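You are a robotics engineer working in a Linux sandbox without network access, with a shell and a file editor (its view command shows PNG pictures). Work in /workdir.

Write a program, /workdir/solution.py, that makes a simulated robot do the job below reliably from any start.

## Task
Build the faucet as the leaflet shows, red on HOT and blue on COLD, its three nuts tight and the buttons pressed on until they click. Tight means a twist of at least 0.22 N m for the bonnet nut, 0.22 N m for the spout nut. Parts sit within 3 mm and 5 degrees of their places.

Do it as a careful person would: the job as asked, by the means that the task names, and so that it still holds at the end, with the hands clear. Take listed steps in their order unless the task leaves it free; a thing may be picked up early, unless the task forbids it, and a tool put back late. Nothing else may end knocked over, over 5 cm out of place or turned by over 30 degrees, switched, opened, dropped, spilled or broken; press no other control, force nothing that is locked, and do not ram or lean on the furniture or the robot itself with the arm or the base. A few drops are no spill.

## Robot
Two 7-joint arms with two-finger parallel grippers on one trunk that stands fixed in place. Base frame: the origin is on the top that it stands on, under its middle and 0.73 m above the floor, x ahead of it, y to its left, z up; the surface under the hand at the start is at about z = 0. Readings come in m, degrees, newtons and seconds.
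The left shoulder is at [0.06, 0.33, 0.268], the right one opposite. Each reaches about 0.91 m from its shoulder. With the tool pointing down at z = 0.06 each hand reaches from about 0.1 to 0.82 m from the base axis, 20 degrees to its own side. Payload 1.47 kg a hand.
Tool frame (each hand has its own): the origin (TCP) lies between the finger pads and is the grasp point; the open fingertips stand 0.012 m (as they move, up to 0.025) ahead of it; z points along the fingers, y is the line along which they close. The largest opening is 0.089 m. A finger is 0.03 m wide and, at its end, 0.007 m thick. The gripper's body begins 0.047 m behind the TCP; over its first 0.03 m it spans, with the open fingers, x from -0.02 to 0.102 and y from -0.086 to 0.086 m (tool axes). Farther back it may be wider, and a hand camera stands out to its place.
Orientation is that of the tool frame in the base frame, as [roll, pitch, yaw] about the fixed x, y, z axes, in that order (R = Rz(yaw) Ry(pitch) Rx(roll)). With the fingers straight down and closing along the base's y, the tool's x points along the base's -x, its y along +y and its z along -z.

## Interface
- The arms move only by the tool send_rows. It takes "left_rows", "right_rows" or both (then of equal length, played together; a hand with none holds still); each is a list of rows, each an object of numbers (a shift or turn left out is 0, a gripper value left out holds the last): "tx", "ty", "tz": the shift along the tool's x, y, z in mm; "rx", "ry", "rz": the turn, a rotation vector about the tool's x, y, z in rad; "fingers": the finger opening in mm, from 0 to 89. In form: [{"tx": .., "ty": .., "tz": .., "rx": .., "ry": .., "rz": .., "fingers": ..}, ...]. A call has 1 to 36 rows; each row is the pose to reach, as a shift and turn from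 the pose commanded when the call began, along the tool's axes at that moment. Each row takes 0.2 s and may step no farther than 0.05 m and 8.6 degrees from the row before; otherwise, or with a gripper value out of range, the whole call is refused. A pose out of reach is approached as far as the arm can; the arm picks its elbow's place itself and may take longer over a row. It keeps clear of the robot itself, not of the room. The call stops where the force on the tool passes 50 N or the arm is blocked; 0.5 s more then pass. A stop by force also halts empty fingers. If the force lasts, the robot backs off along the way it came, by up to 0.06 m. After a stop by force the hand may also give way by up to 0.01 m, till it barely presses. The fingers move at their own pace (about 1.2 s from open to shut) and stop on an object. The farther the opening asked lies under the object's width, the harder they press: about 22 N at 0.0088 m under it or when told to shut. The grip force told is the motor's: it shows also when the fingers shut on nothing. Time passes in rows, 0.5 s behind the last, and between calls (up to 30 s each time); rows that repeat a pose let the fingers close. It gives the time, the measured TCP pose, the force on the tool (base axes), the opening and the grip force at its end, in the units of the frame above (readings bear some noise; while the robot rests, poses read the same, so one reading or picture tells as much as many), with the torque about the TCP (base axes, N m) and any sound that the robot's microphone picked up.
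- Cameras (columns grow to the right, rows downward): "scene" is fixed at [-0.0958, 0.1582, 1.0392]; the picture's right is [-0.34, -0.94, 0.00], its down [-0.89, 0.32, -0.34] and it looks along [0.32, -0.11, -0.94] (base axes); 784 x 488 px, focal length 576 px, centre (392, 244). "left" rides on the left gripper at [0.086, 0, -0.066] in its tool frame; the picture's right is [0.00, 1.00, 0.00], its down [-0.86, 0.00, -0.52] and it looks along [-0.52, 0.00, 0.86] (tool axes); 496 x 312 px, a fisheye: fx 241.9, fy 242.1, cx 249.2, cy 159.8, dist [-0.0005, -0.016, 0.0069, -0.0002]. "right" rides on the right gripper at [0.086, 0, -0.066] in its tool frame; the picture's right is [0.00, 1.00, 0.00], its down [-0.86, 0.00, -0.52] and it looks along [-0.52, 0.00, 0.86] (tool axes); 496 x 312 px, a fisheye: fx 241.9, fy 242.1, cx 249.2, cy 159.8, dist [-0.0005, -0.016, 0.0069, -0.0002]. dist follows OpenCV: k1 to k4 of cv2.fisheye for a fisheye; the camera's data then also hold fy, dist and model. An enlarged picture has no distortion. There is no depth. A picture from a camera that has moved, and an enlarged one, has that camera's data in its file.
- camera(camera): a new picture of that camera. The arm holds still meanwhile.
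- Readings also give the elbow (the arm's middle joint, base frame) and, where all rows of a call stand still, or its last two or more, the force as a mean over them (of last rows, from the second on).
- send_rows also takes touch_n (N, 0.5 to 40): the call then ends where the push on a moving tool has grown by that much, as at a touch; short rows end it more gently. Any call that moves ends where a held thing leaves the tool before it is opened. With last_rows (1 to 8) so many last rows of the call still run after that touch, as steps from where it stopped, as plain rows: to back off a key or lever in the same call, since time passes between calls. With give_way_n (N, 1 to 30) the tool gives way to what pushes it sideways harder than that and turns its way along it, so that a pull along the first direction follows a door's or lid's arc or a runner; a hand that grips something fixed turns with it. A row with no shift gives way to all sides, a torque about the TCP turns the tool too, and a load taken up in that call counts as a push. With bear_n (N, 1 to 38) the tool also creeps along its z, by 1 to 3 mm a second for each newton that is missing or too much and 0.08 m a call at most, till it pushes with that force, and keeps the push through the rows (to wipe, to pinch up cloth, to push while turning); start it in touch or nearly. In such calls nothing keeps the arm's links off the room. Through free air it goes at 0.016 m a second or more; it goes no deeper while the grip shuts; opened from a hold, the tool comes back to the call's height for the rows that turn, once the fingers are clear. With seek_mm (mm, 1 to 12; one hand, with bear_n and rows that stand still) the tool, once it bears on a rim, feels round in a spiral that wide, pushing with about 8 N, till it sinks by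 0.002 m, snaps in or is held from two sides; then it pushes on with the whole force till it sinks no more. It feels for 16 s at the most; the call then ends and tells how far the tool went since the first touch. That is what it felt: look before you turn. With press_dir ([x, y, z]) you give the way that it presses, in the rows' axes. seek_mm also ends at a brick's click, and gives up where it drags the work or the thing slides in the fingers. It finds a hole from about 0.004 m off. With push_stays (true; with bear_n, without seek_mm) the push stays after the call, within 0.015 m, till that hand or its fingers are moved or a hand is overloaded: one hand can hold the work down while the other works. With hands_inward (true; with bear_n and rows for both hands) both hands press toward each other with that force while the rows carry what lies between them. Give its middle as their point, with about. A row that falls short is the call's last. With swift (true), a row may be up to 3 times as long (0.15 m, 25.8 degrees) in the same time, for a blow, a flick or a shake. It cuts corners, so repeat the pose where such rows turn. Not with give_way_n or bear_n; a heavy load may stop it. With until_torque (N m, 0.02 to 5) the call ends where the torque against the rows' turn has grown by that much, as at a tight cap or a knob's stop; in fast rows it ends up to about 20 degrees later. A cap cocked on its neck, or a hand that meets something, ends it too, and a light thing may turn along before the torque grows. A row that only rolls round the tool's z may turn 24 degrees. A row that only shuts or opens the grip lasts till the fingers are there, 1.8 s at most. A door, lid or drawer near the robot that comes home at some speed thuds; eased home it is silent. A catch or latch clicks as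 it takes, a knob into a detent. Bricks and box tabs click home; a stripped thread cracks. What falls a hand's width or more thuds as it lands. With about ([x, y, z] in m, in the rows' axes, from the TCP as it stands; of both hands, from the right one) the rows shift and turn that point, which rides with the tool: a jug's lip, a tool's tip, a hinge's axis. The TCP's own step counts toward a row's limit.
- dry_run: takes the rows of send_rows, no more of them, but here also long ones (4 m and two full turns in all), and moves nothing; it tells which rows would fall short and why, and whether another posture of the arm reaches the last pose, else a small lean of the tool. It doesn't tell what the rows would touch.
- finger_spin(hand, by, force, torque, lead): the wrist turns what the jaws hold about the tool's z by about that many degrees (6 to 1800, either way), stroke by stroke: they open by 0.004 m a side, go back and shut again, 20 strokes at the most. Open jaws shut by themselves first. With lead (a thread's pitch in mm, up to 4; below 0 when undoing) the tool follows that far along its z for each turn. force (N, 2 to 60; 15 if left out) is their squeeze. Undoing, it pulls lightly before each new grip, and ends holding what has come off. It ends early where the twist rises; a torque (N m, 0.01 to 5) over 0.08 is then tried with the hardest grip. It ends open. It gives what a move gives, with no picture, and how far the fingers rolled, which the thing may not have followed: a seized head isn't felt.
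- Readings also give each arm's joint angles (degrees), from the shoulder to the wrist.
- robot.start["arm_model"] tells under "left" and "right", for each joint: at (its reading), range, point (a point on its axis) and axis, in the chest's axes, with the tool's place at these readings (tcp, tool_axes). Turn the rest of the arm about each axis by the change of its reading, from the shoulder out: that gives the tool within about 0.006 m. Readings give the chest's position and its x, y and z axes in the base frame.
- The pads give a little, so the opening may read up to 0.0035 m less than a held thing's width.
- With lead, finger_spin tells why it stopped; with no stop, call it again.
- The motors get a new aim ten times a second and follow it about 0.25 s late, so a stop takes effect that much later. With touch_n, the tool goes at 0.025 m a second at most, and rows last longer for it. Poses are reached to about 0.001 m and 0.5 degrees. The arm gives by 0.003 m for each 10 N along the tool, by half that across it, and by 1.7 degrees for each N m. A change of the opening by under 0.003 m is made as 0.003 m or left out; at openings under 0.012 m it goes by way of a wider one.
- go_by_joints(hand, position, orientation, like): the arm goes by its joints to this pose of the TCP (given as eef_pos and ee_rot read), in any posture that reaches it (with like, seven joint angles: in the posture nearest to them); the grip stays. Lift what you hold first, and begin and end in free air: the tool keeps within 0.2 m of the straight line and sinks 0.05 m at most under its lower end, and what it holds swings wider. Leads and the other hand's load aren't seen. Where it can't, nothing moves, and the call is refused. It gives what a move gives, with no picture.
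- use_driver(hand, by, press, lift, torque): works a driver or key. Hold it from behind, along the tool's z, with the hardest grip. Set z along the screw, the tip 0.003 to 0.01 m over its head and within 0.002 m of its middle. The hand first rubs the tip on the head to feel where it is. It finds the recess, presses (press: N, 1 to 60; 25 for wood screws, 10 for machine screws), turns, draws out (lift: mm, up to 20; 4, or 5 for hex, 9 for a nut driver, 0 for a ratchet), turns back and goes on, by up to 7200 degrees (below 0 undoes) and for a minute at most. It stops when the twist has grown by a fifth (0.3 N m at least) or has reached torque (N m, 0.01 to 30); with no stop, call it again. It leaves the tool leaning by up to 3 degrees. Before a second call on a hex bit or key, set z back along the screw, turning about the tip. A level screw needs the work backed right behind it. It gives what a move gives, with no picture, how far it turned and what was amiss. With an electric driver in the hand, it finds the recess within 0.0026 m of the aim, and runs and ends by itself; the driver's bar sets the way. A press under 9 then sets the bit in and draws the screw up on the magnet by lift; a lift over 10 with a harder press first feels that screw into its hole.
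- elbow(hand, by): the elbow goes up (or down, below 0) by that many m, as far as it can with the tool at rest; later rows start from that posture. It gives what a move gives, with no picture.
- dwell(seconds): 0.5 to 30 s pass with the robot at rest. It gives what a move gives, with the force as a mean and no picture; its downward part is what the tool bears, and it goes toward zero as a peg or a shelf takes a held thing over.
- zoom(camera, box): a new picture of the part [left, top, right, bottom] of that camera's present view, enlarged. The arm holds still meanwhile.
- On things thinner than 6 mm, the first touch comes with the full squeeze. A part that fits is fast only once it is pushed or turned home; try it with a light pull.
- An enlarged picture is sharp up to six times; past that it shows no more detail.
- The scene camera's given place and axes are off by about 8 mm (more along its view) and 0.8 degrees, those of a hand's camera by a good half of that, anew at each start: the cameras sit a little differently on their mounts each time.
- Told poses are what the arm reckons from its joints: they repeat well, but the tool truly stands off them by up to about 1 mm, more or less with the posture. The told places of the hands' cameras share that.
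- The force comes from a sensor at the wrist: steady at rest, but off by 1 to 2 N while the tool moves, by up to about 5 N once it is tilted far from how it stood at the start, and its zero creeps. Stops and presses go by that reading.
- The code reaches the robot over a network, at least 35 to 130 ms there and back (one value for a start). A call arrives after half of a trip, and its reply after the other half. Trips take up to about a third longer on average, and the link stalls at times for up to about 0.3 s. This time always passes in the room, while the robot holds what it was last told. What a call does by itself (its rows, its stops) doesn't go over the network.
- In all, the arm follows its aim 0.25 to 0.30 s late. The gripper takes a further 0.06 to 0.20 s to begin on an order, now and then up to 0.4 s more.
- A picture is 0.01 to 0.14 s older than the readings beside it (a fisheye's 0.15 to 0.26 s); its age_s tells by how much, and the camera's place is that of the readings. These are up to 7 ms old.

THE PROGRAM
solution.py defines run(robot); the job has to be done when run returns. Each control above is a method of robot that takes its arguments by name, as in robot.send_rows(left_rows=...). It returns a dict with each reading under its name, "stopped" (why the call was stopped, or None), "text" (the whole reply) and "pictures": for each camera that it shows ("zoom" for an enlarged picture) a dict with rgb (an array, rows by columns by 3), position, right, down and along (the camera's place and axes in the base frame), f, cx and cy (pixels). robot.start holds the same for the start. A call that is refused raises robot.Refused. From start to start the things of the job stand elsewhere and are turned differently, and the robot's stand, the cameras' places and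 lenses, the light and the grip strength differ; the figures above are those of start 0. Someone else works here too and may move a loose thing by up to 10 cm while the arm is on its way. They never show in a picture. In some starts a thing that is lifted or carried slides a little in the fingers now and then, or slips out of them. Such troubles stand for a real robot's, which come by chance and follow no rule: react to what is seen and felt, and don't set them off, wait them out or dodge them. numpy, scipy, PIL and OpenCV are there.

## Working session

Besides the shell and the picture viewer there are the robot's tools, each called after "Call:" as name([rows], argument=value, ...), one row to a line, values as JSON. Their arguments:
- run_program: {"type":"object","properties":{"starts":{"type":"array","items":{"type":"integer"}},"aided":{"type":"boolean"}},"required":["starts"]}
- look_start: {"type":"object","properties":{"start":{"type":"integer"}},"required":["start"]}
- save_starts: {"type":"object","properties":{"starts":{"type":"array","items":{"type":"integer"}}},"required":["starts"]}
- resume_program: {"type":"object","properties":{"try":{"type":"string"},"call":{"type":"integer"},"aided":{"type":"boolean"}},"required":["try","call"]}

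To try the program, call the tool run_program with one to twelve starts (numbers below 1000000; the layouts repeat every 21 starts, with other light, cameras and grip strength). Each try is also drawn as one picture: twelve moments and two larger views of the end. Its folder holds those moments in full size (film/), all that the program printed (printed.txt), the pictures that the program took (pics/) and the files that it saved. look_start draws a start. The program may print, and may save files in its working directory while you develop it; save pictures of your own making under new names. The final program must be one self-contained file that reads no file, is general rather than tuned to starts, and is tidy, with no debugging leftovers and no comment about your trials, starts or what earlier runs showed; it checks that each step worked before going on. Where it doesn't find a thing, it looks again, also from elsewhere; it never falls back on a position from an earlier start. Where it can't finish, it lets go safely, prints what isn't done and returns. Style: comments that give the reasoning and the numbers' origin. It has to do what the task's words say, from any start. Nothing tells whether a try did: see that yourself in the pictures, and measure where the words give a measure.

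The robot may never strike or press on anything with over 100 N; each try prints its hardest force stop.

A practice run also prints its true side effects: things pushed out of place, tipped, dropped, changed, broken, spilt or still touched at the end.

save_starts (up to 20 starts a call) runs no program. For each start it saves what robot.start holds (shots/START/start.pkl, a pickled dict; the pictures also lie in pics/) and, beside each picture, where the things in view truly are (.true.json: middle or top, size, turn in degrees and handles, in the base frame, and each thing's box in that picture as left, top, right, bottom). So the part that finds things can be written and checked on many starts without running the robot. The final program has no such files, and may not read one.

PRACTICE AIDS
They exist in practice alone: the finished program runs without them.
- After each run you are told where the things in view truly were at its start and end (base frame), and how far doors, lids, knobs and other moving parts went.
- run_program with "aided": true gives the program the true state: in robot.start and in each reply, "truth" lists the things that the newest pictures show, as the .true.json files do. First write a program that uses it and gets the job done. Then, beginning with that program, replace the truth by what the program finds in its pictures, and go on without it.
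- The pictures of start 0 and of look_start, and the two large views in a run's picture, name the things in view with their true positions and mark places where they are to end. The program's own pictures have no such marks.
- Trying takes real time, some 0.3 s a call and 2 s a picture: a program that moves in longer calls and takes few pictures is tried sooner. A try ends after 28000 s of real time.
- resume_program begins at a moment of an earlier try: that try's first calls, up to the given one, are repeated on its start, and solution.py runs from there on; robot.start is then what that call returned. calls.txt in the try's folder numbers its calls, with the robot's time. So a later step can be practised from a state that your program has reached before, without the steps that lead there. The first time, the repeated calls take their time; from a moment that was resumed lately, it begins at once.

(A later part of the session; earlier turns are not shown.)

```bash
cd /workdir && cat src/40_arm.py src/45_bench.py
```

```text
# ---------------------------------------------------------------- one arm

# The trunk between the arms: a foot with a bracket at 120 mm, and a mast that leans back from it.
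TRUNK = [prism((0, 0), 60, 50), prism((0, 0), 130, 8, 0, 110, 50), prism((-10, 0), 900, 28)]
SHOULDERS = {"left": np.array([60.0, 330.0, 268.0]), "right": np.array([60.0, -330.0, 268.0])}
# Each arm stands on a flange and a column that is as thick as the narrow side of its shoulder.
COLUMNS = TRUNK + [prism(shoulder, top, radius) for shoulder in SHOULDERS.values()
                   for top, radius in ((12, 64), (900, 54))]


class Arm:
    def __init__(self, robot, name):
        self.robot, self.name = robot, name
        self.side = 1 if name == "left" else -1
        self.shoulder = SHOULDERS[name]
        self.other_shoulder = self.shoulder * [1, -1, 1]
        lens = robot.start["pictures"][name]
        self.lens = lens["f"], np.array([lens["cx"], lens["cy"]]), np.array(lens["rgb"].shape[1::-1])
        self.mount, self.gains = np.zeros(6), np.ones(3)
        self.bias = np.zeros(3)
        self.posts = {}  # the tops of the posts as this arm reckons them, by their side of the stand
        self.hold = None
        self.parked = False
        self.heard = ""
        self.read(robot.start)
        self.aim = self.tcp, self.axes
        self.pose = Pose.of(self.tcp, self.axes)

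    def read(self, reply):
        self.reply = reply
        self.heard += reply["text"].partition("heard:")[2].partition("\n")[0]
        self.tcp = 1000 * np.array(reply[self.name + "_eef_pos"]) + self.bias
        self.axes = Rotation.from_euler("xyz", reply[self.name + "_ee_rot"], degrees=True).as_matrix()
        self.gap = 1000 * reply[self.name + "_finger_gap"]
        self.force = np.array(reply[self.name + "_contact_force"])
        self.joints = np.array(reply[self.name + "_joint angles"])

    def wrist_turn(self, pose):
        """About the last joint's angle: zero with the camera facing away from the shoulder."""
        return wrap(pose.yaw - bearing(pose.tcp - 247 * pose.axes[:, 2] - self.shoulder))

    def strain(self, pose):
        """Below zero where the arm is at ease in the pose, and above zero out of its reach.

        From the arm's model: the wrist joint lies 247 mm behind the TCP and 76 mm aside, and the
        elbow folds it to between 140 and 648 mm from the shoulder."""
        along = pose.axes[:, 2]
        flange = pose.tcp - 247 * along - self.shoulder
        out = heading(bearing(flange))
        span = np.linalg.norm(flange - 76 * unit(out - along * (out @ along)))
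        return max(145 - span, span - 635, 190 - flat(flange), abs(self.wrist_turn(pose)) - 162,
                   230 - flat(flange + self.shoulder - self.other_shoulder))

    # ---- moves

    def rows(self, poses):
        tcp, axes = self.aim
        rows = []
        for pose in poses:
            step = np.r_[(pose.tcp - tcp) @ axes, Rotation.from_matrix(axes.T @ pose.axes).as_rotvec()]
            rows.append(dict(zip(("tx", "ty", "tz", "rx", "ry", "rz"), map(float, step))))
        return rows

    def send(self, poses, fingers=None, **options):
        """Plays poses as rows; gives the reason if the robot stopped short."""
        for first in range(0, len(poses), 36):
            chunk = poses[first:first + 36]
            rows = self.rows(chunk)
            if fingers is not None:
                rows = [dict(row, fingers=float(np.clip(fingers, 0, 89))) for row in rows]
            self.read(self.robot.send_rows(**{self.name + "_rows": rows}, **options))
            self.parked = False
            goal, stopped = chunk[-1], self.reply["stopped"]
            if stopped or options.keys() - {"touch_n"} or np.linalg.norm(goal.tcp - self.tcp) > 4:
                self.resume()
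            else:
                # Rows count from the commanded pose, which the readings scatter around by 0.3 mm; a
                # quarter of each difference keeps the record of it from drifting.
                error = Rotation.from_matrix(goal.axes.T @ self.axes).as_rotvec()
                self.aim, self.pose = (goal.tcp + (self.tcp - goal.tcp) / 4, goal.axes @ turn(error / 4)), goal
            log_reply(self)
            if self.hold and (self.gap < self.hold.width / 3 or "left the tool" in (stopped or "")):
                raise Dropped("it slipped out of the fingers")
            if stopped:
                return stopped
        return None

    def move(self, poses, **options):
        """As send, for moves that nothing should stop."""
        stopped = self.send(poses, **options)
        if not stopped and 4 < np.linalg.norm(poses[-1].tcp - self.tcp) < 40:  # the elbow may still be on its way
            log("short", poses[-1].tcp - self.tcp, self.joints)
            stopped = self.send(self.between(self.pose, poses[-1]) + poses[-1:], **options)
        if stopped or np.linalg.norm(poses[-1].tcp - self.tcp) > 4:
            log("short", poses[-1].tcp - self.tcp, self.joints)
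            raise Trouble(stopped or "the arm fell short of its goal")

    def resume(self):
        """After a move whose end the robot chose, goes on from where the tool is."""
        self.aim = self.tcp, self.axes
        self.pose = Pose.of(self.tcp, self.axes)

    def command(self, control, **arguments):
        """One of the robot's own manoeuvres."""
        self.read(getattr(self.robot, control)(hand=self.name, **arguments))
        self.resume()
        self.parked = False
        log_reply(self)
        return self.reply["stopped"]

    def between(self, start, end, step=40.0, around=False):
        """Poses from start to end; around swings about the shoulder instead of going straight."""
        a, b = start.tcp - self.shoulder, end.tcp - self.shoulder
        swing = wrap(bearing(b) - bearing(a))
        spin = wrap(end.yaw - start.yaw)
        if around:  # turn the way that keeps the last joint inside its range
            spin += 360 * round((swing + self.wrist_turn(end) - self.wrist_turn(start) - spin) / 360)
        length = np.linalg.norm(b - a)
        if around:
            length = np.hypot(length, np.radians(swing) * max(flat(a), flat(b)) / 2)
        angles = np.array([spin, end.lean - start.lean, end.roll - start.roll])
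        count = int(np.ceil(max(length / step, (abs(spin) + np.hypot(*angles[1:])) / 8 - 0.01, 1)))
        poses = []
        for t in np.arange(1, count + 1) / count:
            tcp = a + t * (b - a)
            if around:
                radius = flat(a) + t * (flat(b) - flat(a))
                tcp = radius * heading(bearing(a) + t * swing) + tcp[2] * UP
            poses.append(Pose(self.shoulder + tcp, *(start[1:] + t * angles)))
        return poses

    def line(self, end, step=25.0, **options):
        """Goes straight to a pose, and comes to rest there."""
        self.move(self.between(self.pose, end, step) + [end], **options)

    def feel(self, end, force, step=4.0):
        """Goes straight towards a pose; tells whether something pushed back with that force first."""
        return bool(self.send(self.between(self.pose, end, step), touch_n=force))

    def fingers(self, opening):
        self.send([self.pose] * 2, fingers=opening)

    def held_pose(self):
        return self.tcp + self.axes @ self.hold.foot, self.axes @ self.hold.frame

    def body(self, pose):
        """Points of the hand, and of what it holds."""
        points = hand_points(self.gap)
        if self.hold:
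            points = np.vstack([points, self.hold.foot + self.hold.part.hull_points() @ self.hold.frame.T])
        return pose.tcp + points @ pose.axes.T

    def gate(self, pose):
        """The nearest pose from which the hand may turn freely, with a clear way to it."""
        for distance in range(0, 241, 30):
            options = []
            for angle in range(-120, 121, 20):
                gate = pose.moved(distance * heading(angle))
                room = plan_distances(gate.tcp, COLUMNS).min()
                if room > 135 and self.strain(Pose(gate.tcp, bearing(gate.tcp - self.shoulder), 0)) < 0:
                    leg = self.between(pose, gate, 20)
                    if max(map(self.strain, leg)) <= max(self.strain(pose), 0):
                        options.append((min(clearance(self.body(p), COLUMNS) for p in leg), angle))
            if options and max(options)[0] >= min(clearance(self.body(pose), COLUMNS), 12) - 1:
                return pose.moved(distance * heading(max(options)[1])) if distance else pose
        return pose

    def route(self, goal, obstacles, margin=20.0, floor=0.0):
        """Across to the goal over everything by the margin, and never under the floor. The way
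        rises late and sinks early, so that a part that slips has but a short way to fall."""
        start = self.pose
        low = max(min(start.tcp[2], goal.tcp[2]), floor)
        first, last = start.at_height(max(low, start.tcp[2])), goal.at_height(max(low, goal.tcp[2]))
        step = 30 if self.hold else 40
        if flat(last.tcp - first.tcp) < 30 and abs(wrap(last.yaw - first.yaw)) < 10:
            plan = [first] + self.between(first, last, step)
        else:
            stops = [first, self.gate(first), self.gate(last), last]
            plan = [first] + [p for a, b, around in zip(stops, stops[1:], (False, True, False)) if a is not b
                              for p in self.between(a.at_height(0), b.at_height(0), step, around)]
        needed = [max(rise_needed(self.body(p.at_height(0)), obstacles, margin), low) for p in plan]
        needed = ndimage.maximum_filter1d(needed, 3, mode="nearest")  # so that the steps between are clear too
        needed[0], needed[-1] = max(needed[0], start.tcp[2]), max(needed[-1], goal.tcp[2])
        heights = np.minimum(np.maximum.accumulate(needed), np.maximum.accumulate(needed[::-1])[::-1])
        if not self.hold:
            heights = np.maximum(heights, np.linspace(heights[0], heights[-1], len(plan)))
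        stops = [start] + [p.at_height(z) for p, z in zip(plan, heights)] + [goal]
        return [p for a, b in zip(stops, stops[1:]) if a[1:] != b[1:] or np.linalg.norm(a.tcp - b.tcp) > 0.5
                for p in self.between(a, b, step + 8)] + [goal]

    def can_follow(self, poses):
        keep = np.unique(np.linspace(0, len(poses) - 1, min(len(poses), 36)).round().astype(int))
        reply = self.robot.dry_run(**{self.name + "_rows": self.rows([poses[k] for k in keep])})
        log(*(["dry ok"] if "every row is in reach" in reply["text"] else ["dry", reply["text"][:400], self.joints, [poses[k] for k in keep[::4]], poses[-1]]))
        return "every row is in reach" in reply["text"]

    # ---- pictures

    def camera(self):
        return mounted((CAMERA_AXES @ self.axes.T, self.tcp + self.axes @ CAMERA_PLACE), self.mount)

    def zoom(self, point, radius):
        """An enlarged picture of the ball of that radius around a point."""
        focal, centre, size = self.lens
        axes, eye = self.camera()
        q = axes @ (point - eye)
        # The fisheye is equidistant to within a pixel or two.
        middle = centre + focal * np.arctan2(flat(q), q[2]) * q[:2] / max(flat(q), 1e-6)
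        half = max(focal * np.arctan(radius / np.linalg.norm(q)), 36)  # smaller boxes gain nothing
        middle = np.clip(middle, 20, size - 20)
        return self.picture(np.r_[np.maximum(middle - half, 0), np.minimum(middle + half, size)])

    def picture(self, box):
        reply = self.robot.zoom(camera=self.name, box=[int(v) for v in box])
        view = View(reply["pictures"]["zoom"], self.mount, self.gains)
        # The told TCP and the told camera differ by a millimetre or so that changes with the
        # posture. The jaws keep their place in the picture, so the camera is the reference.
        change = view.told[1] - self.axes @ CAMERA_PLACE - self.tcp
        self.bias, self.tcp = self.bias + change, self.tcp + change
        self.aim, self.pose = (self.aim[0] + change, self.aim[1]), self.pose.moved(change)
        return view


# ---------------------------------------------------------------- what stands where

TABLE = prism((0, 0), 0, 2000)
WORK_AREA = (30, 650), (-560, 560)  # the table within reach, in x and y
DECK_TOP = 63.0
HOLDER_FLOOR, REST_FLOOR = 5.0, 14.5  # the feet of the parts in the holder, and of the spout on its rest


class Bench:
    """The stand, the leaflet and the parts, as last seen."""

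    def __init__(self):
        self.parts = parts_in_order()
        self.middle = None  # under the centre post
        self.frame = LEVEL  # of the stand: x to its back, y to its left
        self.hot_side = 1
        self.leaflet, self.holders = [], []
        self.mistaken = []  # (kind's name, place) of matches that a closer look did not bear out

    def named(self, kind_name):
        return [part for part in self.parts if part.kind_name == kind_name]

    def on_stand(self, x, y, z=0.0):
        return self.middle + self.frame @ [x, y, z]

    def side(self, post):
        """1 for the left post, 0 for the centre one and -1 for the right one."""
        return {"hot": self.hot_side, "centre": 0, "cold": -self.hot_side}[post]

    def post(self, side):
        return self.on_stand(0, side * POST_SPACING, POST_TOP[side])

    def stand(self):
        """Its deck, the body's bar and posts, and the brackets that screw it down."""
        yaw = bearing(self.frame[:, 0])
        return [prism(self.middle, DECK_TOP, 0, yaw, 88, 288), prism(self.middle, 69, 0, yaw, 30, 236),
                *[prism(self.post(side), top, 15) for side, top in POST_TOP.items()],
                *[prism(self.on_stand(0, y), 22, 0, yaw, 126, 18) for y in (-134, 134)]]

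    def things(self, without=None):
        """Everything on the table."""
        if self.middle is None:  # not seen yet: nothing in the work area is taller than the built faucet
            return [prism((0, 0), 170, 2000), prism((760, 0), LEAFLET_TOP, 0, 0, 400, 2000)]
        prisms = self.stand() + self.leaflet + self.holders
        for part in self.parts:
            if part.foot is not None and part is not without:
                prisms += part.prisms()
        return prisms

    def around(self, part):
        """What a loose part rests on, and everything else."""
        things = self.things(without=part)
        under = (plan_distances(part.middle, things) < 0) & (np.transpose(things)[2] < part.top)
        return [TABLE] + list(compress(things, under)), list(compress(things, ~under))

    def find_body(self, views):
        """Each post that seems to show suggests a place for all three; the views then vote."""
        spots, guesses = grid((180, 500), (-320, 320), 36), []
        for side, offsets in ((0, [0]), (1, [-POST_SPACING, POST_SPACING])):
            for fit, _ in distinct(scan(views, POST[side], [(LEVEL, POST_TOP[side] * UP)], spots, 19), 8, 6):
                guesses += [Fit(0, at_height(fit.foot + offset * frame[:, 1], POST_TOP[0]), frame)
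                            for offset in offsets for frame in map(yawed, range(-18, 19, 6))]
        # The cameras are not calibrated yet and disagree by up to 12 mm.
        best = max(guesses, key=lambda fit: support(views, BODY, fit, 12), default=None)
        if best is None or support(views, BODY, best, 12) < 0.5:
            return False
        self.middle, self.frame = at_height(best.foot, 0), best.frame
        return True

    def find_leaflet(self, views):
        half, guesses = LEAFLET_WIDTH / 2, []
        stances = [(yawed(yaw), 0 * UP) for yaw in range(-14, 15, 2)]
        for y in (-half, half):
            spots = grid((self.middle[0] + 90, 660), (y - 200, y + 200), 80)
            corner = leaflet_model((0, -0.6 * y), [0], 70)
            for rough, view in distinct(scan(views, corner, stances, spots, 42, 1.5), 10, 5):
                guesses += [fit._replace(foot=fit.foot - y * fit.frame[:, 1])
                            for fit, _ in scan([view], corner, stances, np.array([rough.foot]), 25, 1.5)]
        whole = leaflet_model((-half, half), (-half, half), 170)
        best = max(guesses, key=lambda fit: support(views, whole, fit, 12), default=None)
        log("found", "leaflet", best.foot, [support(views, whole, best, 12)])
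        if best is None or support(views, whole, best, 12) < 0.6:
            best = Fit(0, self.on_stand(100, 0), self.frame)  # unseen, it may stand right behind the stand
        self.leaflet = [prism(best.foot + best.frame @ (z * LEAFLET_RISE + [110, 0, 0]), z + 30, 5,
                              bearing(best.frame[:, 0]), 220, LEAFLET_WIDTH) for z in np.arange(0, LEAFLET_TOP, 30)]

    def read_labels(self, views):
        """The stand's front carries a coloured square 11 mm wide before each of its two words."""
        def share(colour, y):
            patch = self.on_stand(-35.5, y, DECK_TOP) + grid((-4, 4), (-4, 4), 2)
            return max(view.share(colour, patch) for view in views)

        self.hot_side = 1 if share("red", 120.5) + share("blue", -82) >= share("blue", 120.5) + share("red", -82) else -1

    def sightings(self, part, views, spots, stances):
        """Where the views may show the part, the likeliest place first."""
        model, period = part.kind.model, part.kind.period
        if period:  # look for its round middle first, and only there for its turn
            matches = []
            for frame, offset in stances:
                turned = [(yawed(yaw) @ frame, offset) for yaw in np.arange(0, period, 3 if period > 90 else 6)]
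                for fit, view in distinct(scan(views, model.hub(), [(frame, offset)], spots, 19), 8, 16):
                    matches += scan([view], model, turned, np.array([fit.foot - offset]), 3)
        else:
            matches = scan(views, model, stances, spots, 19)
        others = self.leaflet + COLUMNS + [p for other in self.parts if other is not part and other.foot is not None
                                           for p in other.prisms() if not other.done]
        found = []
        for fit, view in matches:
            # A match on, in or behind a known thing is a trick of that thing's edges.
            middle = fit.foot + part.height / 2 * fit.frame[:, 2]
            sight = middle + np.linspace(0.02, 0.5, 40)[:, None] * (view.eye - middle)
            if (fit.score > 0.35 and plan_distances(middle, others).min() > 0
                    and clearance(sight, others + self.stand()) > -2
                    and all(flat(middle - place) > 8 for name, place in self.mistaken if name == part.kind_name)):
                paint = view.share(part.colour, model.surface(fit.foot, fit.frame, view.eye))
                found.append((fit._replace(score=fit.score * min(1.0, paint / 0.3)), view))
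        sightings = []
        for fit, view in distinct(found, max(14, 1.6 * part.radius), 6):
            exact = fit_outline(view, model, fit.foot, fit.frame, 1.5, turns=[UP] * bool(period))
            # What matches in one view only is mostly something else, at another height.
            agreed = support(views, model, exact, 12)
            sightings.append(Fit((fit.score + min(agreed, fit.score)) / 2, at_height(exact.foot, fit.foot[2]), exact.frame))
        return sorted(sightings, key=lambda fit: -fit.score)

    def likely_spots(self, kind_name):
        """The diverter is too plain to be told from glints at a distance, but it stands midway
        between the cartridges in their holder."""
        hot, cold = (part.foot for part in self.named("cartridge"))
        if kind_name == "diverter" and hot is not None and cold is not None and abs(flat(hot - cold) - 100) < 12:
            self.holders = [prism((hot + cold) / 2, 22, 0, bearing(hot - cold), 152, 52)]
            return np.array([at_height((hot + cold) / 2, 0)])
        return grid(*WORK_AREA, 36)

    def find_parts(self, views):
        """The most distinctive parts come first, so that the plain ones are not mistaken for them."""
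        for kind_name in ("ring", "bonnet nut", "button", "seal", "cartridge", "diverter", "spout", "plate",
                          "shroud", "handle", "spout nut"):
            floor = {"cartridge": HOLDER_FLOOR, "diverter": HOLDER_FLOOR, "spout": REST_FLOOR}.get(kind_name, 0)
            parts = self.named(kind_name)
            for colour in {part.colour for part in parts}:
                alike = [part for part in parts if part.colour == colour]
                found = self.sightings(alike[0], views, self.likely_spots(kind_name), [(LEVEL, floor * UP)])
                log("found", kind_name, colour, [round(fit.score, 2) for fit in found])
                for part, fit in zip(alike, found):
                    if fit.score > 0.4:
                        part.foot, part.frame = fit.foot, fit.frame
        (spout,) = self.named("spout")
        if spout.foot is not None:  # its rest: a board, a peg in the hub and a block under the nozzle
            self.holders += [prism(spout.foot + spout.frame @ [x, 0, 0], top, 0, spout.yaw, length, width)
                             for x, top, length, width in ((85, 15, 226, 56), (0, 30, 28, 28), (175, 60, 30, 30))]
```

```bash
cd /workdir && cat src/50_job.py src/90_run.py
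```

```text
# ---------------------------------------------------------------- the job

# Where a hand's camera takes overviews from (y on its own side), 390 mm up: each covers about
# 330 x 660 mm of the table, in two enlarged halves.
STATIONS = [(200, 105), (335, 230), (470, 330), (470, 110)]
HALVES = [(75, 0, 265, 190), (233, 0, 423, 190)]
NUT_TORQUE = 0.32  # N m: the 0.22 asked for, with a margin for the wrist sensor's drift
THREAD_PITCH = 1.5


class Job:
    def __init__(self, robot):
        self.robot = robot
        self.arms = Arm(robot, "left"), Arm(robot, "right")
        self.bench = Bench()

    # ---- getting about

    def travel(self, arm, goal, margin=20.0, floor=0.0, **options):
        for attempt in range(3):
            if attempt == 2:
                self.unwind(arm, goal)
            route = arm.route(goal, [TABLE] + self.bench.things(), margin, max(floor, 180 * (attempt == 1)))
            if arm.can_follow(route):
                return arm.move(route, **options)
        raise Trouble("the arm finds no way there")

    def unwind(self, arm, goal):
        """The elbow's place depends on the way the arm came, and may drive a joint to its end. High
        over everything, this gives the arm its plainest posture for the goal."""
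        def perch(pose):
            out = pose.tcp - arm.shoulder
            reach = np.clip(flat(out), 280, 450) * heading(bearing(out))
            return Pose(at_height(arm.shoulder + reach, 380), pose.yaw)

        log("unwind", arm.name, arm.joints)
        arm.send(arm.route(perch(arm.pose), [TABLE] + self.bench.things()))
        if arm.tcp[2] < 300:
            raise Trouble("the arm cannot rise")
        pose = perch(goal)
        like = np.array([bearing(pose.tcp - arm.shoulder), 0, 0, 0, 0, 0, -arm.wrist_turn(pose)]) * -arm.side
        try:
            arm.command("go_by_joints", position=(pose.tcp / 1000).tolist(), like=(like + [0, -25, 0, 100, 0, 95, 0]).tolist(),
                        orientation=Rotation.from_matrix(pose.axes).as_euler("xyz", degrees=True).tolist())
        except self.robot.Refused as refusal:
            raise Trouble(str(refusal)) from refusal
        log("unwound", arm.joints)

    def park(self, arm):
        """Swings an arm outward, which turns the narrow side of its shoulder to the work."""
        if not arm.parked:
            out = 60.0 * arm.side
            self.travel(arm, Pose(at_height(arm.shoulder + 410 * heading(out), 380), out - 90 * arm.side), 40, 380)
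            arm.parked = True

    def make_room(self, arm):
        for other in self.arms:
            if other is not arm:
                self.park(other)

    def go(self, arm, goal, **options):
        self.make_room(arm)
        self.travel(arm, goal, **options)

    # ---- looking

    def overview(self, arm, station):
        pose = Pose(np.zeros(3), 0, 17)  # the lean brings the camera's view down past the fingers
        self.go(arm, pose.moved([station[0], station[1] * arm.side, 390] - pose.axes @ CAMERA_PLACE), fingers=89)
        views = [arm.picture(box) for box in HALVES]
        keep_all("survey", arm.name, views)
        return views

    def survey(self):
        sights = [(arm, view) for arm in self.arms for station in STATIONS for view in self.overview(arm, station)]
        if not self.bench.find_body([view for _, view in sights]):
            sights += [(arm, view) for arm in self.arms[::-1] for x in (270, 400) for view in self.overview(arm, (x, 30))]
        views = [view for _, view in sights]
        if self.bench.middle is None and not self.bench.find_body(views):
            raise Trouble("the faucet's body is not to be seen")
        self.bench.find_leaflet(views)
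        for arm in self.arms[::-1]:
            self.calibrate(arm)
            table = grid((120, 450), (-430, 430), 12)
            arm.gains = WOOD / np.median(np.vstack([view.colours(table) for owner, view in sights if owner is arm]), 0)
        for arm, view in sights:
            view.correct(arm.mount, arm.gains)
        self.bench.read_labels(views)
        self.bench.find_parts(views)

    def working_yaw(self, arm):
        """At the stand the camera faces along it, away from the arm: clear of spout and leaflet."""
        return bearing(self.bench.frame[:, 0]) - 90 * arm.side

    def calibrate(self, arm):
        """Finds the camera's mounting error and the posts, from views of the posts all round."""
        sides, sights = list(POST_TOP), []
        arm.posts = {side: self.bench.post(side) for side in sides}
        first = np.concatenate([arm.mount] + [arm.posts[side][:2] for side in sides])

        def errors(x):
            # Each in units of a sight's error, 0.2 mm: the mount is told to 5 mm and 0.008 rad.
            out = [x[:3] / 25, x[3:6] / 0.04, (x[6:] - first[6:]) / 200]
            for side, told, seen in sights:
                axes, eye = mounted(told, x[:6])
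                miss = axes @ (at_height(x[6 + 2 * sides.index(side):], POST_TOP[side]) - eye) - seen
                out.append(miss - 0.6 * unit(seen) * (miss @ unit(seen)))  # depth is the weaker measure
            return np.concatenate(out)

        for over, swing, z, targets in ((0, 80, 275, sides), (0, 0, 225, [0]), (0, -70, 175, [0]), (0, 80, 175, [0]),
                                        (0, 0, 175, [0]), (arm.side, 0, 175, [arm.side]), (-arm.side, 0, 175, [-arm.side])):
            self.go(arm, Pose(at_height(arm.posts[over], z), self.working_yaw(arm) + swing * arm.side))
            doubt = 22 if len(sights) < 5 else 12
            for side in targets:
                view = arm.zoom(arm.posts[side], 15 + doubt)
                # The post's size in the picture is open too, so the fit starts at several distances.
                fit = max((fit_outline(view, POST[side], arm.posts[side] + far * unit(arm.posts[side] - view.eye),
                                       reach=doubt, slack=np.diag([20, 20, 20])) for far in (0, -8, 8)), key=by_score)
                keep("post", side, view, arm.posts[side])
                log("post", side, fit.score, fit.foot - arm.posts[side])
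                if fit.score > 0.55:
                    sights.append((side, view.told, view.axes @ (fit.foot - view.eye)))
            result = least_squares(errors, first, x_scale=[1, 1, 1, 0.005, 0.005, 0.005] + [1] * 6, loss="soft_l1", f_scale=0.4)
            arm.mount = result.x[:6]
            arm.posts = {side: at_height(result.x[6 + 2 * k:], POST_TOP[side]) for k, side in enumerate(sides)}
        across = arm.posts[1] - arm.posts[-1]
        log("mount", arm.name, arm.mount * [1, 1, 1, 1000, 1000, 1000], arm.posts, len(sights), np.std(result.fun[12:]))
        if len(sights) < 6 or abs(flat(across) - 2 * POST_SPACING) > 3:
            raise Trouble("the pictures of the posts do not agree")
        self.bench.middle, self.bench.frame = at_height(arm.posts[0], 0), yawed(bearing(across) - 90)

    def find(self, part, near):
        """Looks for a part that is not where it was, from the nearest station outward."""
        stations = sorted(((arm, station) for arm in self.arms for station in STATIONS),
                          key=lambda s: flat(near - [s[1][0], s[1][1] * s[0].side, 0]))
        floors = {0.0, HOLDER_FLOOR * (part.kind_name in ("cartridge", "diverter")), REST_FLOOR * (part.kind_name == "spout")}
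        views = []
        for arm, station in stations:
            views += self.overview(arm, station)
            found = self.bench.sightings(part, views[-2:], grid(*WORK_AREA, 36), [(LEVEL, max(floors) * UP)])
            log("find", part.name, station, [(round(fit.score, 2), fit.foot) for fit in found[:3]])
            if found and found[0].score > 0.5:
                part.foot, part.frame = found[0].foot, found[0].frame
                return
        raise Trouble("it is nowhere to be seen")

    def look_closely(self, arm, part):
        """Measures a loose part afresh; tells how far it stands from where it was thought to."""
        model, period = part.kind.model, part.kind.period
        view = arm.zoom(part.foot + part.height / 2 * part.axis, max(part.radius, part.height / 3) + 14 + period / 12)
        stances = [(yawed(angle) @ part.frame, 0 * UP) for angle in (np.arange(-12, 13, 3) if period else [0])]
        fit = Fit(0.0, part.foot, part.frame)
        for rough, _ in scan([view], model, stances, np.array([part.foot]), 12, 0.5):
            fit = fit_outline(view, model, rough.foot, rough.frame, 2, turns=[UP] * bool(period))
        paint = view.share(part.colour, model.surface(fit.foot, fit.frame, view.eye))
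        keep("look", part.kind_name, view, part.foot, part.frame)
        log("look", part.name, fit.score, "paint", paint, fit.foot, "off", fit.foot - part.foot, "yaw", bearing(fit.frame[:, 0]), part.yaw)
        if fit.score < 0.33 or paint < 0.12 and fit.score < 0.6:
            self.bench.mistaken.append((part.kind_name, part.foot))
            part.last_place, part.foot = part.foot, None
            raise Trouble("it is not where it was seen")
        shift, part.foot, part.frame = flat(fit.foot - part.foot), at_height(fit.foot, part.foot[2]), fit.frame
        return shift

    def look_in_hand(self, arm):
        """Measures how far the held part has slid down in the fingers."""
        hold, (foot, frame) = arm.hold, arm.held_pose()
        part = hold.part
        view = arm.zoom(foot + (part.height / 2 - 4) * frame[:, 2], max(part.radius, part.height / 2) + 14)

        def hidden(points):
            local = (points - arm.tcp) @ arm.axes
            at_edge = local + ((15 - local[:, :1]) / (86 - local[:, :1])).clip(0) * (CAMERA_PLACE - local)
            return (abs(local[:, 1]) > arm.gap / 2 + 1.5) & (at_edge[:, 2] < fingertip(arm.gap) + 1)

        model = part.kind.model.hub() if part.kind_name == "spout" else part.kind.model
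        fit = fit_outline(view, model, foot, frame, 9, np.diag([0.4, 0.4, 6]), [arm.axes[:, 1]], hidden)
        keep("hand", part.kind_name, view, arm.tcp, arm.axes, arm.gap, arm.hold[1:], truth_of(part))
        log("in hand", part.name, fit.score, "shift", (fit.foot - foot) @ arm.axes, "tilt", angle_between(fit.frame[:, 2], frame[:, 2]), "gap", arm.gap, true_hold(arm))

    # ---- picking up

    def grasp_pose(self, hold, floors):
        """The tool on a loose part, drawn back to keep the tips off what it rests on; and by how much."""
        pose = hold.tool(hold.part.foot, hold.part.frame)
        tips = [[x, side * (hold.width / 2 + 8), fingertip(hold.width)] for x in (-15, 15) for side in (-1, 1)]
        back = max(0, rise_needed(pose.tcp + tips @ pose.axes.T, floors, 1.6)) / -pose.axes[2, 2]
        return pose.moved(-back * pose.axes[:, 2]), back

    def approach(self, hold, pose):
        """Back from a grasp, with the tips 8 mm short of the part."""
        points = hold.foot + hold.part.hull_points() @ hold.frame.T
        return pose.moved((points[abs(points[:, 0]) < 30, 2].min() - fingertip(hold.width) - 8) * pose.axes[:, 2])

    def hover(self, pose):
        """Over an approach, high enough for the camera to see the part's surroundings."""
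        return pose.at_height(max(pose.tcp[2] + 35, 105))

    def grasps(self, part):
        """The ways to take a part that leave room for the hand, as (arm, hold, pose), easiest first."""
        floors, things = self.bench.around(part)
        top, options = at_height(part.middle, part.top), []
        for hold in table_holds(part):
            pose, back = self.grasp_pose(hold, floors)
            near = self.approach(hold, pose)
            hover = self.hover(near)
            strains = {arm: max(arm.strain(pose), arm.strain(hover)) for arm in self.arms}
            if back > hold.spare or min(strains.values()) > 0:
                continue
            points = np.vstack([p.tcp + hand_points(hold.width + 12) @ p.axes.T for p in (pose, near)])
            room = min(clearance(points, things), clearance(points, COLUMNS) - 4)
            if room < 1.5 or clearance(points, floors) < 0:
                continue
            eye = hover.tcp + hover.axes @ CAMERA_PLACE
            sight = clearance(top + np.linspace(0.1, 1, 12)[:, None] * (eye - top), things + COLUMNS)
            # In degrees of lean, roughly: room for the fingers and for the camera's view count most.
            cost = (angle_between(pose.axes[:, 2], -UP) * 0.5 + abs(wrap(hold.pitch, 90)) * (0.5 + 8 / part.height)
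                    + 2 * max(0, 10 - room) + np.clip(part.radius - sight, 0, 20) + 0.5 * (hold.width - part.kind.widths[hold.end])
                    + 100 * (not hold.ready) + 60 * (hold.end == TOP and not hold.ready)
                    + sum(40 for yaw in part.failed_yaws if abs(wrap(pose.yaw - yaw, 180)) < 25))
            options += [(cost + 0.2 * max(0, strain + 30) + 0.02 * abs(arm.wrist_turn(pose)) + 3 * arm.parked
                         + 0.015 * flat(pose.tcp - arm.shoulder), arm, hold, pose)
                        for arm, strain in strains.items() if strain <= 0]
        chosen = []
        for _, arm, hold, pose in sorted(options, key=lambda option: option[0]):
            if not any(arm is rival and abs(wrap(pose.yaw - other.yaw)) < 40 and abs(pose.lean - other.lean) < 12
                       for rival, _, other in chosen):
                chosen.append((arm, hold, pose))
        return chosen

    def plan_grasp(self, part):
        grasps = self.grasps(part)[:8]
        for attempt in range(2):
            for arm, hold, pose in grasps:
                self.make_room(arm)
                if arm.can_follow(arm.route(self.hover(self.approach(hold, pose)), [TABLE] + self.bench.things()) + [pose]):
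                    log("plan", part.name, arm.name, pose, "end", hold.end, "pitch", hold.pitch, [g[2] is pose for g in grasps].index(True))
                    return arm, hold, pose
            if grasps and not attempt:
                arm, _, pose = grasps[0]
                self.make_room(arm)
                self.unwind(arm, pose)
        raise Trouble("no hand can get at it")

    def draw_out(self, part):
        """Hooks a corner of the shut fingers into the plate's middle hole, and slides the plate away
        from the stand until there is room for a finger behind it."""
        start, others = part.foot, self.bench.things(without=part) + COLUMNS
        away = bearing(-self.bench.frame[:, 0] * np.sign((self.bench.middle - start) @ self.bench.frame[:, 0]))
        moves = []
        for distance, swing in product(range(20, 91, 10), range(-45, 46, 15)):
            part.foot = start + distance * heading(away + swing)
            room = clearance(part.foot + (part.hull_points() * [1, 1, 0]) @ part.frame.T, others)
            if room > 6 and any(abs(hold.pitch) < 1 for _, hold, _ in self.grasps(part)):
                moves.append((distance + 0.3 * abs(swing) - 2 * min(room, 20), away + swing, distance))
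        part.foot = start
        if not moves:
            raise Trouble("there is no room to slide it clear of the stand")
        _, direction, distance = min(moves)

        def hook(yaw, lean):
            """The low corner goes 5 mm into the hole, 6 mm off its middle, where it fits with play."""
            pose = Pose(part.foot + 9 * UP - 6 * np.sign(lean) * heading(yaw), yaw, lean)
            return pose.moved(-pose.axes @ [-15 * np.sign(lean), 0, fingertip(0)])

        def cost(arm, yaw, lean):
            pose = hook(yaw, lean)
            room = clearance(pose.tcp + hand_points(0) @ pose.axes.T, others)
            strain = max(arm.strain(p) for p in (pose, pose.at_height(105), pose.moved(distance * heading(direction))))
            return 10 * max(0, 10 - room) + max(0, strain + 30) + 0.2 * abs(wrap(yaw - direction, 180)) + abs(lean) / 2

        arm, yaw, lean = min(((arm, direction + swing + 180 * (lean > 0), lean) for arm in self.arms
                              for swing in (0, 20, -20, 40, -40) for lean in (25, 33, -25)), key=lambda way: cost(*way))
        log("draw out", arm.name, yaw, lean, direction, distance, cost(arm, yaw, lean))
        self.go(arm, hook(yaw, lean).at_height(105), fingers=40)
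        self.look_closely(arm, part)
        pose = hook(yaw, lean)
        arm.line(pose.at_height(105), fingers=0)
        arm.feel(pose, 6)
        log("hooked", arm.tcp - pose.tcp, arm.force)
        arm.feel(arm.pose.moved((distance + 4) * heading(direction)), 12)
        log("drawn", arm.tcp - pose.tcp, arm.force)
        part.foot = part.foot + at_height(arm.tcp - pose.tcp, 0) - 4 * heading(direction)
        arm.line(arm.pose.moved(-3 * heading(direction)))
        arm.line(arm.pose.at_height(105), fingers=40)

    def grip(self, arm, hold, foot, frame):
        """Shuts the jaws on a part that has this pose."""
        arm.fingers(0)
        log("gripped", hold.part.name, arm.gap, arm.reply[arm.name + "_finger_force"], arm.force)
        if not hold.width - 5.5 < arm.gap < hold.width + 4:  # the pads give by up to 3.5 mm, and rubber by more
            arm.fingers(hold.width + 12)
            raise Trouble("the fingers did not close on it")
        # The jaws centre the part between them, and square it to their faces.
        anchor = hold.foot[1] * np.array([0, 1, 0])
        arm.hold = hold._replace(foot=(foot - arm.tcp) @ arm.axes * [1, 0, 1] + anchor)

    def pick(self, part):
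        if part.kind_name == "plate" and part.foot[2] < 5 and (
                clearance(part.foot + part.hull_points() @ part.frame.T, self.bench.stand()) < 3
                or not any(abs(hold.pitch) < 10 for _, hold, _ in self.grasps(part))):
            self.draw_out(part)
        for _ in range(3):
            arm, hold, pose = self.plan_grasp(part)
            self.go(arm, self.hover(self.approach(hold, pose)), fingers=hold.width + 12)
            if self.look_closely(arm, part) < 5:
                break
        pose, _ = self.grasp_pose(hold, self.bench.around(part)[0])
        part.failed_yaws.append(pose.yaw)
        arm.line(self.approach(hold, pose))
        if arm.feel(pose, 8) and arm.tcp[2] > pose.tcp[2] + 2:
            log("met", arm.tcp - pose.tcp, arm.force)
            raise Trouble("the fingers met something on the way down")
        self.grip(arm, hold, part.foot, part.frame)
        part.failed_yaws, part.last_place, part.foot = [], part.foot, None
        self.look_in_hand(arm)
        arm.line(pose.moved(30 * UP), 6)
        return arm

    # ---- fitting

    def place(self, arm, part, height):
        """The point at that height on the axis of the part's post, as this arm reckons it."""
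        return at_height(arm.posts[self.bench.side(part.post)], height)

    def square_yaw(self, part):
        return bearing(self.bench.frame[:, 0]) + {"plate": 90, "spout": 180}.get(part.kind_name, 0)

    def fitting_frame(self, arm):
        """The held part's turn on its post: square to the stand, and the easiest for the arm."""
        part, things = arm.hold.part, self.bench.things() + COLUMNS
        points = hand_points(arm.hold.width + 8)
        points = points[points[:, 2] < -15]

        def cost(frame):
            pose = arm.hold.tool(self.place(arm, part, part.kind.stop), frame)
            room = clearance(pose.tcp + points @ pose.axes.T, things)
            # The posts were measured with the wrist within 70 degrees of the working yaw.
            return (max(0, abs(wrap(pose.yaw - self.working_yaw(arm))) - 45) + 20 * max(0, 10 - room)
                    + 0.3 * abs(arm.wrist_turn(pose) - arm.wrist_turn(arm.pose)) + 50 * max(0, arm.strain(pose) + 5))

        return min(map(yawed, self.square_yaw(part) + np.arange(0, 360, part.kind.period or 5)), key=cost)

    def lower(self, arm):
        """Brings the held part over its post and down as far as the hand can take it."""
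        part, frame = arm.hold.part, self.fitting_frame(arm)
        kind = part.kind
        self.go(arm, arm.hold.tool(self.place(arm, part, kind.entry + 15), frame))
        self.look_in_hand(arm)
        arm.feel(arm.hold.tool(self.place(arm, part, kind.entry + 3), frame), 4)
        goal = arm.hold.tool(self.place(arm, part, kind.stop - 1), frame)
        for attempt in range(3):
            # The spout hangs far out from the grip, where a harder push would swivel it.
            arm.feel(arm.pose.at_height(goal.tcp[2]), {"spout": 3, "button": 16}.get(part.kind_name, 6), 1.5)
            log("lowered", part.name, arm.held_pose()[0] - self.place(arm, part, 0), "force", arm.force, true_hold(arm))
            if arm.held_pose()[0][2] < kind.stop + 2 or attempt == 2:
                break
            arm.send([arm.pose] * 2, bear_n=8, seek_mm=4, press_dir=(-UP @ arm.axes).tolist())
            log("sought", part.name, arm.held_pose()[0] - self.place(arm, part, 0), "force", arm.force)
            arm.line(arm.pose.moved(UP))
        if arm.held_pose()[0][2] > kind.entry - 4:
            raise Trouble("it does not go onto its post")

    def let_go(self, arm):
        part, width = arm.hold.part, arm.hold.width
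        part.foot, part.frame = arm.held_pose()
        arm.hold = None
        arm.fingers(width + 8)

    def tighten(self, arm, part):
        if angle_between(-arm.axes[:, 2], UP) > 3:  # the wrist turns about the tool's axis
            self.let_go(arm)
            pose = Pose(self.place(arm, part, part.foot[2] + part.kind.tips + fingertip(arm.gap)), arm.pose.yaw)
            arm.line(pose.moved(4 * UP))
            arm.line(pose)
        else:
            part.foot, part.frame = arm.held_pose()
            arm.hold = None
        for _ in range(5):  # a call makes two to three of the four and a half turns
            stopped = arm.command("finger_spin", by=1440, force=15, torque=NUT_TORQUE, lead=THREAD_PITCH)
            log("spin", arm.pose, arm.gap, arm.reply[arm.name + "_ft_torque"])
            if stopped:
                return
        raise Trouble("it turns on without getting tight")

    def press(self, arm, part):
        """Presses a button on with the tips of the shut fingers."""
        arm.line(arm.pose.moved(25 * UP))
        pose = Pose(self.place(arm, part, part.kind.entry + part.height + fingertip(0) + 3), arm.pose.yaw)
        arm.line(pose, fingers=0)
        arm.fingers(0)
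        arm.feel(pose.moved(-20 * UP), 25, 0.7)
        log("pressed", arm.tcp[2] - fingertip(0) - 12, arm.force)

    def confirm(self, arm, part):
        """Looks whether the part sits at its seat."""
        kind, place = part.kind, self.place(arm, part, 0)
        arm.line(arm.pose.at_height(max(arm.tcp[2] + 40, 185)), fingers=max(arm.gap, 45))
        view = arm.zoom(at_height(place, kind.seat + 0.7 * part.height), 32 + kind.period / 12)
        frame = yawed(part.yaw)
        fit = max((fit_outline(view, kind.model, at_height(place, z), frame, 2, np.diag([0.5, 0.5, 4]), [UP] * bool(kind.period))
                   for z in np.arange(kind.seat, kind.stop + 12, 4)), key=by_score)
        keep("after", part.kind_name, view, place, frame, arm.tcp, arm.axes, arm.gap, truth_of(part))
        log("after", part.name, fit.score, fit.foot - at_height(place, kind.seat), "yaw", bearing(fit.frame[:, 0]), "paint", view.share(part.colour, kind.model.surface(fit.foot, fit.frame, view.eye)), truth_of(part))
        part.foot, part.frame, part.done = at_height(place, kind.seat), frame, True
        dev_after(self, arm, part)

    def fit(self, part):
        if part.foot is None:
            self.find(part, part.last_place if part.last_place is not None else self.bench.middle)
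        arm = self.pick(part)
        arm.heard = ""
        self.lower(arm)
        if part.kind_name.endswith("nut"):
            self.tighten(arm, part)
        else:
            self.let_go(arm)
        if part.kind_name == "button" and "snap" not in arm.heard:
            self.press(arm, part)
        self.confirm(arm, part)

    def recover(self, part, trouble):
        """Frees the hand after a step went wrong, so that the part can be taken afresh."""
        for arm in self.arms:
            if arm.hold:
                part.last_place = arm.held_pose()[0]
                if isinstance(trouble, Dropped):
                    log("DROPPED", part.name, part.last_place, arm.pose)
                    arm.hold = None
                    self.robot.dwell(seconds=2)
                    keep_scene(self, arm, part)
                else:
                    raise trouble

    def build(self):
        self.survey()
        for part in self.bench.parts:
            for attempt in range(5):
                try:
                    self.fit(part)
                    break
                except Trouble as trouble:
                    print(part.name + ":", trouble)
                    self.recover(part, trouble)
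            if not part.done:
                raise Trouble("the " + part.name + " could not be fitted")


def run(robot):
    job = Job(robot)
    try:
        job.build()
    except Trouble as trouble:
        print("Giving up:", trouble)
    for arm in job.arms:
        job.park(arm)
    missing = [part.name for part in job.bench.parts if not part.done]
    print("Not done: " + ", ".join(missing) if missing else "The faucet is built.")
```

```bash
cd /workdir && cat src/dev.py src/dev_run.py src/dev_drop.py tools/off.py tools/build.sh tools/strip_log.py tools/sub.py tools/sec.sh
```

```text
import pickle, os, time
np.set_printoptions(precision=1, suppress=True, linewidth=250)
DEV = dict(calls=0, truth={}, clock=0.0)
def fmt(a):
    if isinstance(a, (float, np.floating)): return "%.2f" % a
    if isinstance(a, (tuple, list)): return "(" + " ".join(fmt(x) for x in a) + ")"
    if isinstance(a, dict): return " ".join(str(k) + "=" + fmt(x) for k, x in a.items())
    return str(a)
def log(*a):
    if a[0] == "dry ok": return
    with open("log.txt", "a") as f: _print("[%d %.0fs]" % (DEV["calls"], DEV["clock"]), *[fmt(x) for x in a], file=f)
import builtins; _print = builtins.print
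def print(*a): _print(*a); log("PRINT", *a)
def sounds(r):
    known = ("clock", "left", "right", "chest", "head pan")
    return [l[:330].replace("; the commanded pose is now the measured one", "") for l in r["text"].split("\n") if not l.startswith(known) and "changed by as much" not in l and l.strip()]
def log_reply(arm):
    s = sounds(arm.reply)
    if s: log("   reply", s)
TRUE_NAME = {"plate": "cover plate", "diverter": "spray diverter", "ring": "bearing ring", "spout": "swivel spout", "seal": "valve seal", "shroud": "valve shroud", "handle": "cross handle"}
def truths(part):
    n = TRUE_NAME.get(part.kind_name, part.name if part.kind_name in ("cartridge", "button") else part.kind_name)
    return [t for t in DEV.get("latest", []) if t["name"] == n]
def truth_of(part): return [(np.array(t["centre"]) * 1000, t["foot_top_z"][0] * 1000, t["yaw"], t["tilt"]) for t in truths(part)]
def true_hold(arm):
    T = truth_of(arm.hold.part)
    if not T: return ""
    foot, frame = arm.held_pose(); c = foot + frame @ ([83, 0, 41.5] if arm.hold.part.kind_name == "spout" else [0, 0, arm.hold.part.height / 2])
    t = min(T, key=lambda t: np.linalg.norm(t[0] - c))
    return "TRUE shift %s tilt %s" % ((t[0] - c) @ arm.axes, t[3])
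class Counting:
    def __init__(self, robot): self.r = robot; self.start = robot.start; self.Refused = robot.Refused
    def __getattr__(self, name):
        def call(**kw):
            DEV["calls"] += 1; out = getattr(self.r, name)(**kw)
            if out.get("truth"): DEV["latest"] = out["truth"]
            DEV["clock"] = out.get("clock", DEV["clock"])
            return out
        return call
def keep(tag, kind, view, *rest):
    d = dict(view.__dict__); d.pop("fields"); d["rgb"] = cv2.imencode(".png", view.rgb[..., ::-1])[1]
    with open("kept.pkl", "ab") as f: pickle.dump((DEV["calls"], tag, kind, d, rest), f)
def keep_scene(job, arm, part):
    job.robot.camera(camera="scene"); log("FELL", part.name, truth_of(part))
def save_state(job):
    st = dict(bench={k: v for k, v in job.bench.__dict__.items() if k != "parts"}, parts=[{k: v for k, v in p.__dict__.items() if k != "kind"} for p in job.bench.parts],
              arms=[dict(mount=a.mount, parked=a.parked, gains=a.gains, posts=a.posts, lens=a.lens) for a in job.arms], calls=DEV["calls"])
    pickle.dump(st, open("state_%d.pkl" % DEV["calls"], "wb"))
def resumed(robot, path):
    robot = Counting(robot); st = pickle.load(open(path, "rb"))
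    robot.start = dict(robot.dwell(seconds=0.5), pictures=pickle.load(open("/workdir/shots/0/start.pkl", "rb"))["pictures"])
    job = Job(robot); job.bench.__dict__.update(st["bench"]); DEV["calls"] += st["calls"]
    for p, d in zip(job.bench.parts, st["parts"]): p.__dict__.update(d)
    for a, d in zip(job.arms, st["arms"]): a.__dict__.update(d)
    return job
def keep_all(tag, kind, views):
    for v in views: keep(tag, kind, v)
def dev_after(job, arm, part):
    def bore(side):
        place = at_height(arm.posts[side], 90); pose = Pose(np.zeros(3), job.working_yaw(arm), 17)
        job.go(arm, pose.moved(at_height(place, 240) - pose.axes @ CAMERA_PLACE))
        keep("bore", part.name, arm.zoom(place, 18), side, place, truth_of(part))
    if part.name == "hot seal": bore(1); bore(-1)
    if part.name in ("spout", "spout nut", "cold button"):
        spout = job.bench.named("spout")[0]; foot = job.place(arm, spout, 85); frame = yawed(job.square_yaw(spout))
        job.go(arm, Pose(at_height(foot + frame @ [90, 0, 0], 250), job.working_yaw(arm)))
        view = arm.zoom(foot + frame @ [75, 0, 45], 100)
        keep("spout", part.name, view, foot, frame, truth_of(spout))
        log("SPOUT", job.square_yaw(spout), truth_of(spout))


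_run, _fit = run, Job.fit
def fit(self, part):
    save_state(self); log("=====", part.name); return _fit(self, part)
Job.fit = fit
def build(self):
    self.survey()
    for part in self.bench.parts:
        if part.kind_name in ("handle", "button") and not [p for p in self.bench.named("cartridge") if p.post == part.post][0].done: continue
        for attempt in range(3):
            try:
                self.fit(part); break
            except Trouble as trouble:
                print(part.name + ":", trouble)
                if "nowhere" in str(trouble): break
                for arm in self.arms:
                    if arm.hold and not isinstance(trouble, Dropped): arm.hold = None; arm.fingers(80); part.foot = None
                self.recover(part, trouble)
Job.build = build
def run(robot): _run(Counting(robot))


def run(robot):
    robot = Counting(robot); job = Job(robot); job.survey(); save_state(job)
    rng = np.random.default_rng(int(abs(job.bench.parts[0].foot[0]) * 1000))
    out = []
    for part in job.bench.parts:
        try:
            if part.foot is None: continue
            arm = job.pick(part); place = arm.posts[job.bench.side(part.post)]; yaw = job.fitting_yaw(arm, place)
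            goal = job.holding_at(arm, at_height(place, part.kind.entry + 15), yaw)
            route = arm.route(goal, [TABLE] + job.bench.things())
            if not arm.can_follow(route): route = arm.route(goal, [TABLE] + job.bench.things(), 20, 180)
            k = rng.integers(1, len(route)) if part.kind_name != "plate" or rng.random() < 0.5 else None
            if k is None:
                job.lower(arm); job.let_go(arm); job.confirm(arm, part); continue
            if k > 20: arm.move(route[:k - 20]); route = route[k - 20:]; k = 20
            rows = arm.rows(route[:k + 1])
            for r in rows[k - 1:]: r["fingers"] = arm.hold.width + 8
            hold = arm.hold; arm.hold = None
            arm.read(robot.send_rows(**{arm.name + "_rows": rows})); arm.resume()
            part.last_place = route[k - 1].tcp + route[k - 1].axes @ hold.foot
            log("FORCED", part.name, k, len(route), part.last_place)
        except Trouble as t:
            log("TROUBLE", part.name, t)
            for a in job.arms:
                if a.hold: part.last_place = a.held_pose()[0]; a.hold = None; a.fingers(80)
        for a in job.arms:
            if not a.parked: a.send(a.between(a.pose, a.pose.at_height(max(a.tcp[2], 200))))
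        robot.dwell(seconds=2); robot.camera(camera="scene"); log("FELL", part.name, truth_of(part))
        out.append((part.name, part.last_place, truths(part)))
    job.bench.holders.append(prism((0, 0), 140, 2000))
    truth = {}
    for arm in job.arms:
        for st in STATIONS:
            job.overview(arm, st)
            for t in DEV["latest"]: truth[t["name"], tuple(np.round(t["centre"], 2))] = t
    pickle.dump((out, list(truth.values())), open("drops.pkl", "wb"))
    for arm in job.arms: job.park(arm)
    robot.camera(camera="scene")
"""offline harness: exec the sources, load kept views"""
import glob,pickle,sys,time
src="".join(open(f).read() for f in sorted(glob.glob('/workdir/src/[0-8]*.py')) if f[13] in (sys.argv[0] and globals().get('ONLY','012345678')))+open('/workdir/src/dev.py').read()
exec(compile(src,'solution','exec'))
def kept(run,tag=None,kind=None):
    out=[]
    for path in sorted(glob.glob('/workdir/runs/%s*/kept.pkl'%run)):
        f=open(path,'rb')
        while True:
            try: c,t,k,d,rest=pickle.load(f)
            except EOFError: break
            if (tag and t!=tag) or (kind and k!=kind): continue
            v=View.__new__(View); v.__dict__.update(d); v.fields={}; v.rgb=np.ascontiguousarray(cv2.imdecode(d['rgb'],1)[...,::-1])
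            n=path.split('/')[-2]
            out.append((n[:3]+'s'+n[9:]+':%d'%c,k,v,rest))
    return out
def draw(v,sets,gamma=1.0,label=''):
    im=np.ascontiguousarray((255*(v.rgb[...,::-1]/255.)**gamma).astype(np.uint8))
    for pts,col in sets:
        for p in v.project(pts):
            if abs(p).max()<5000: cv2.circle(im,tuple(np.int32(np.round(p*8))),9,col,-1,cv2.LINE_AA,3)
    cv2.putText(im,label,(4,18),0,0.6,(0,255,0),2)
    return im
def ol(v,model,fit,col=(0,255,0)): return model.outline(fit.foot,fit.frame,v.eye)[0],col
def sheet(ims,cols,size,path='/workdir/v/a.png'):
    t=[]
    for im in ims:
        s=size/max(im.shape[:2]); r=cv2.resize(im,None,fx=s,fy=s,interpolation=cv2.INTER_AREA if s<1 else cv2.INTER_CUBIC)
        o=np.zeros((size,size,3),np.uint8); o[:r.shape[0],:r.shape[1]]=r[:size,:size]; t.append(o)
    while len(t)%cols: t.append(0*t[0])
    cv2.imwrite(path,np.vstack([np.hstack(t[k:k+cols]) for k in range(0,len(t),cols)]))
SURVEYS=['023_start%d'%k for k in (0,1,2,4)]+['024_start%d'%k for k in (3,5,7,9,11,13,15,17)]
def survey_of(run):
    K=[x for x in kept(run,'survey') if x[0].split(':')[0]==run[:3]+'s'+run[9:]]
    return K,pickle.load(open('/workdir/runs/%s/truth.pkl'%run,'rb'))
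def crop(v,p,r,sets=(),label='',n=300):
    w=View.__new__(View); w.__dict__.update(v.__dict__); c=v.project(p); h=r*v.px_per_mm(p); s=n/2/h
    w.rgb=cv2.warpAffine(v.rgb,np.array([[s,0,n/2-s*c[0]],[0,s,n/2-s*c[1]]]),(n,n),flags=cv2.INTER_CUBIC); w.f=v.f*s; w.centre=(v.centre-c)*s+n/2
    return draw(w,sets,label=label)
def bench_of(run):
    d=pickle.load(open('/workdir/runs/%s/bench.pkl'%run,'rb')); b=Bench(); P=d.pop('parts'); b.__dict__.update(d)
    for p,(f,fr) in zip(b.parts,P): p.foot,p.frame=f,fr
    return b
#!/bin/bash
# build.sh [dev run file]  (no argument: final program)
cd /workdir
if [ -n "$1" ]; then cat src/[0-9]*.py src/dev.py src/$1.py > solution.py; else cat src/[0-9]*.py | python3 tools/strip_log.py > solution.py; fi
python3 -c "import ast;ast.parse(open('solution.py').read())"
import sys,re
out=[l for l in sys.stdin.read().split('\n') if not re.match(r'\s*(log|log_reply|keep|keep_scene|keep_all)\(',l)]
sys.stdout.write('\n'.join(out))
def sub(p,a,b):
    p='/workdir/src/'+p; s=open(p).read(); assert s.count(a)==1,(p,a,s.count(a)); open(p,'w').write(s.replace(a,b))
def cut(p,start,end,b):
    "replace from start up to (not including) end"
    p='/workdir/src/'+p; s=open(p).read(); assert s.count(start)==1,(p,start,s.count(start)); i=s.index(start); j=s.index(end,i+1) if end else len(s)
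    open(p,'w').write(s[:i]+b+s[j:])
#!/bin/bash
# sec.sh run "part name" [width]
awk -v p="===== $2" '/=====/{on=(index($0,p)>0 && length($0)==index($0,p)+length(p)-1)} on' /workdir/runs/$1/log.txt | cut -c1-${3:-230}
```

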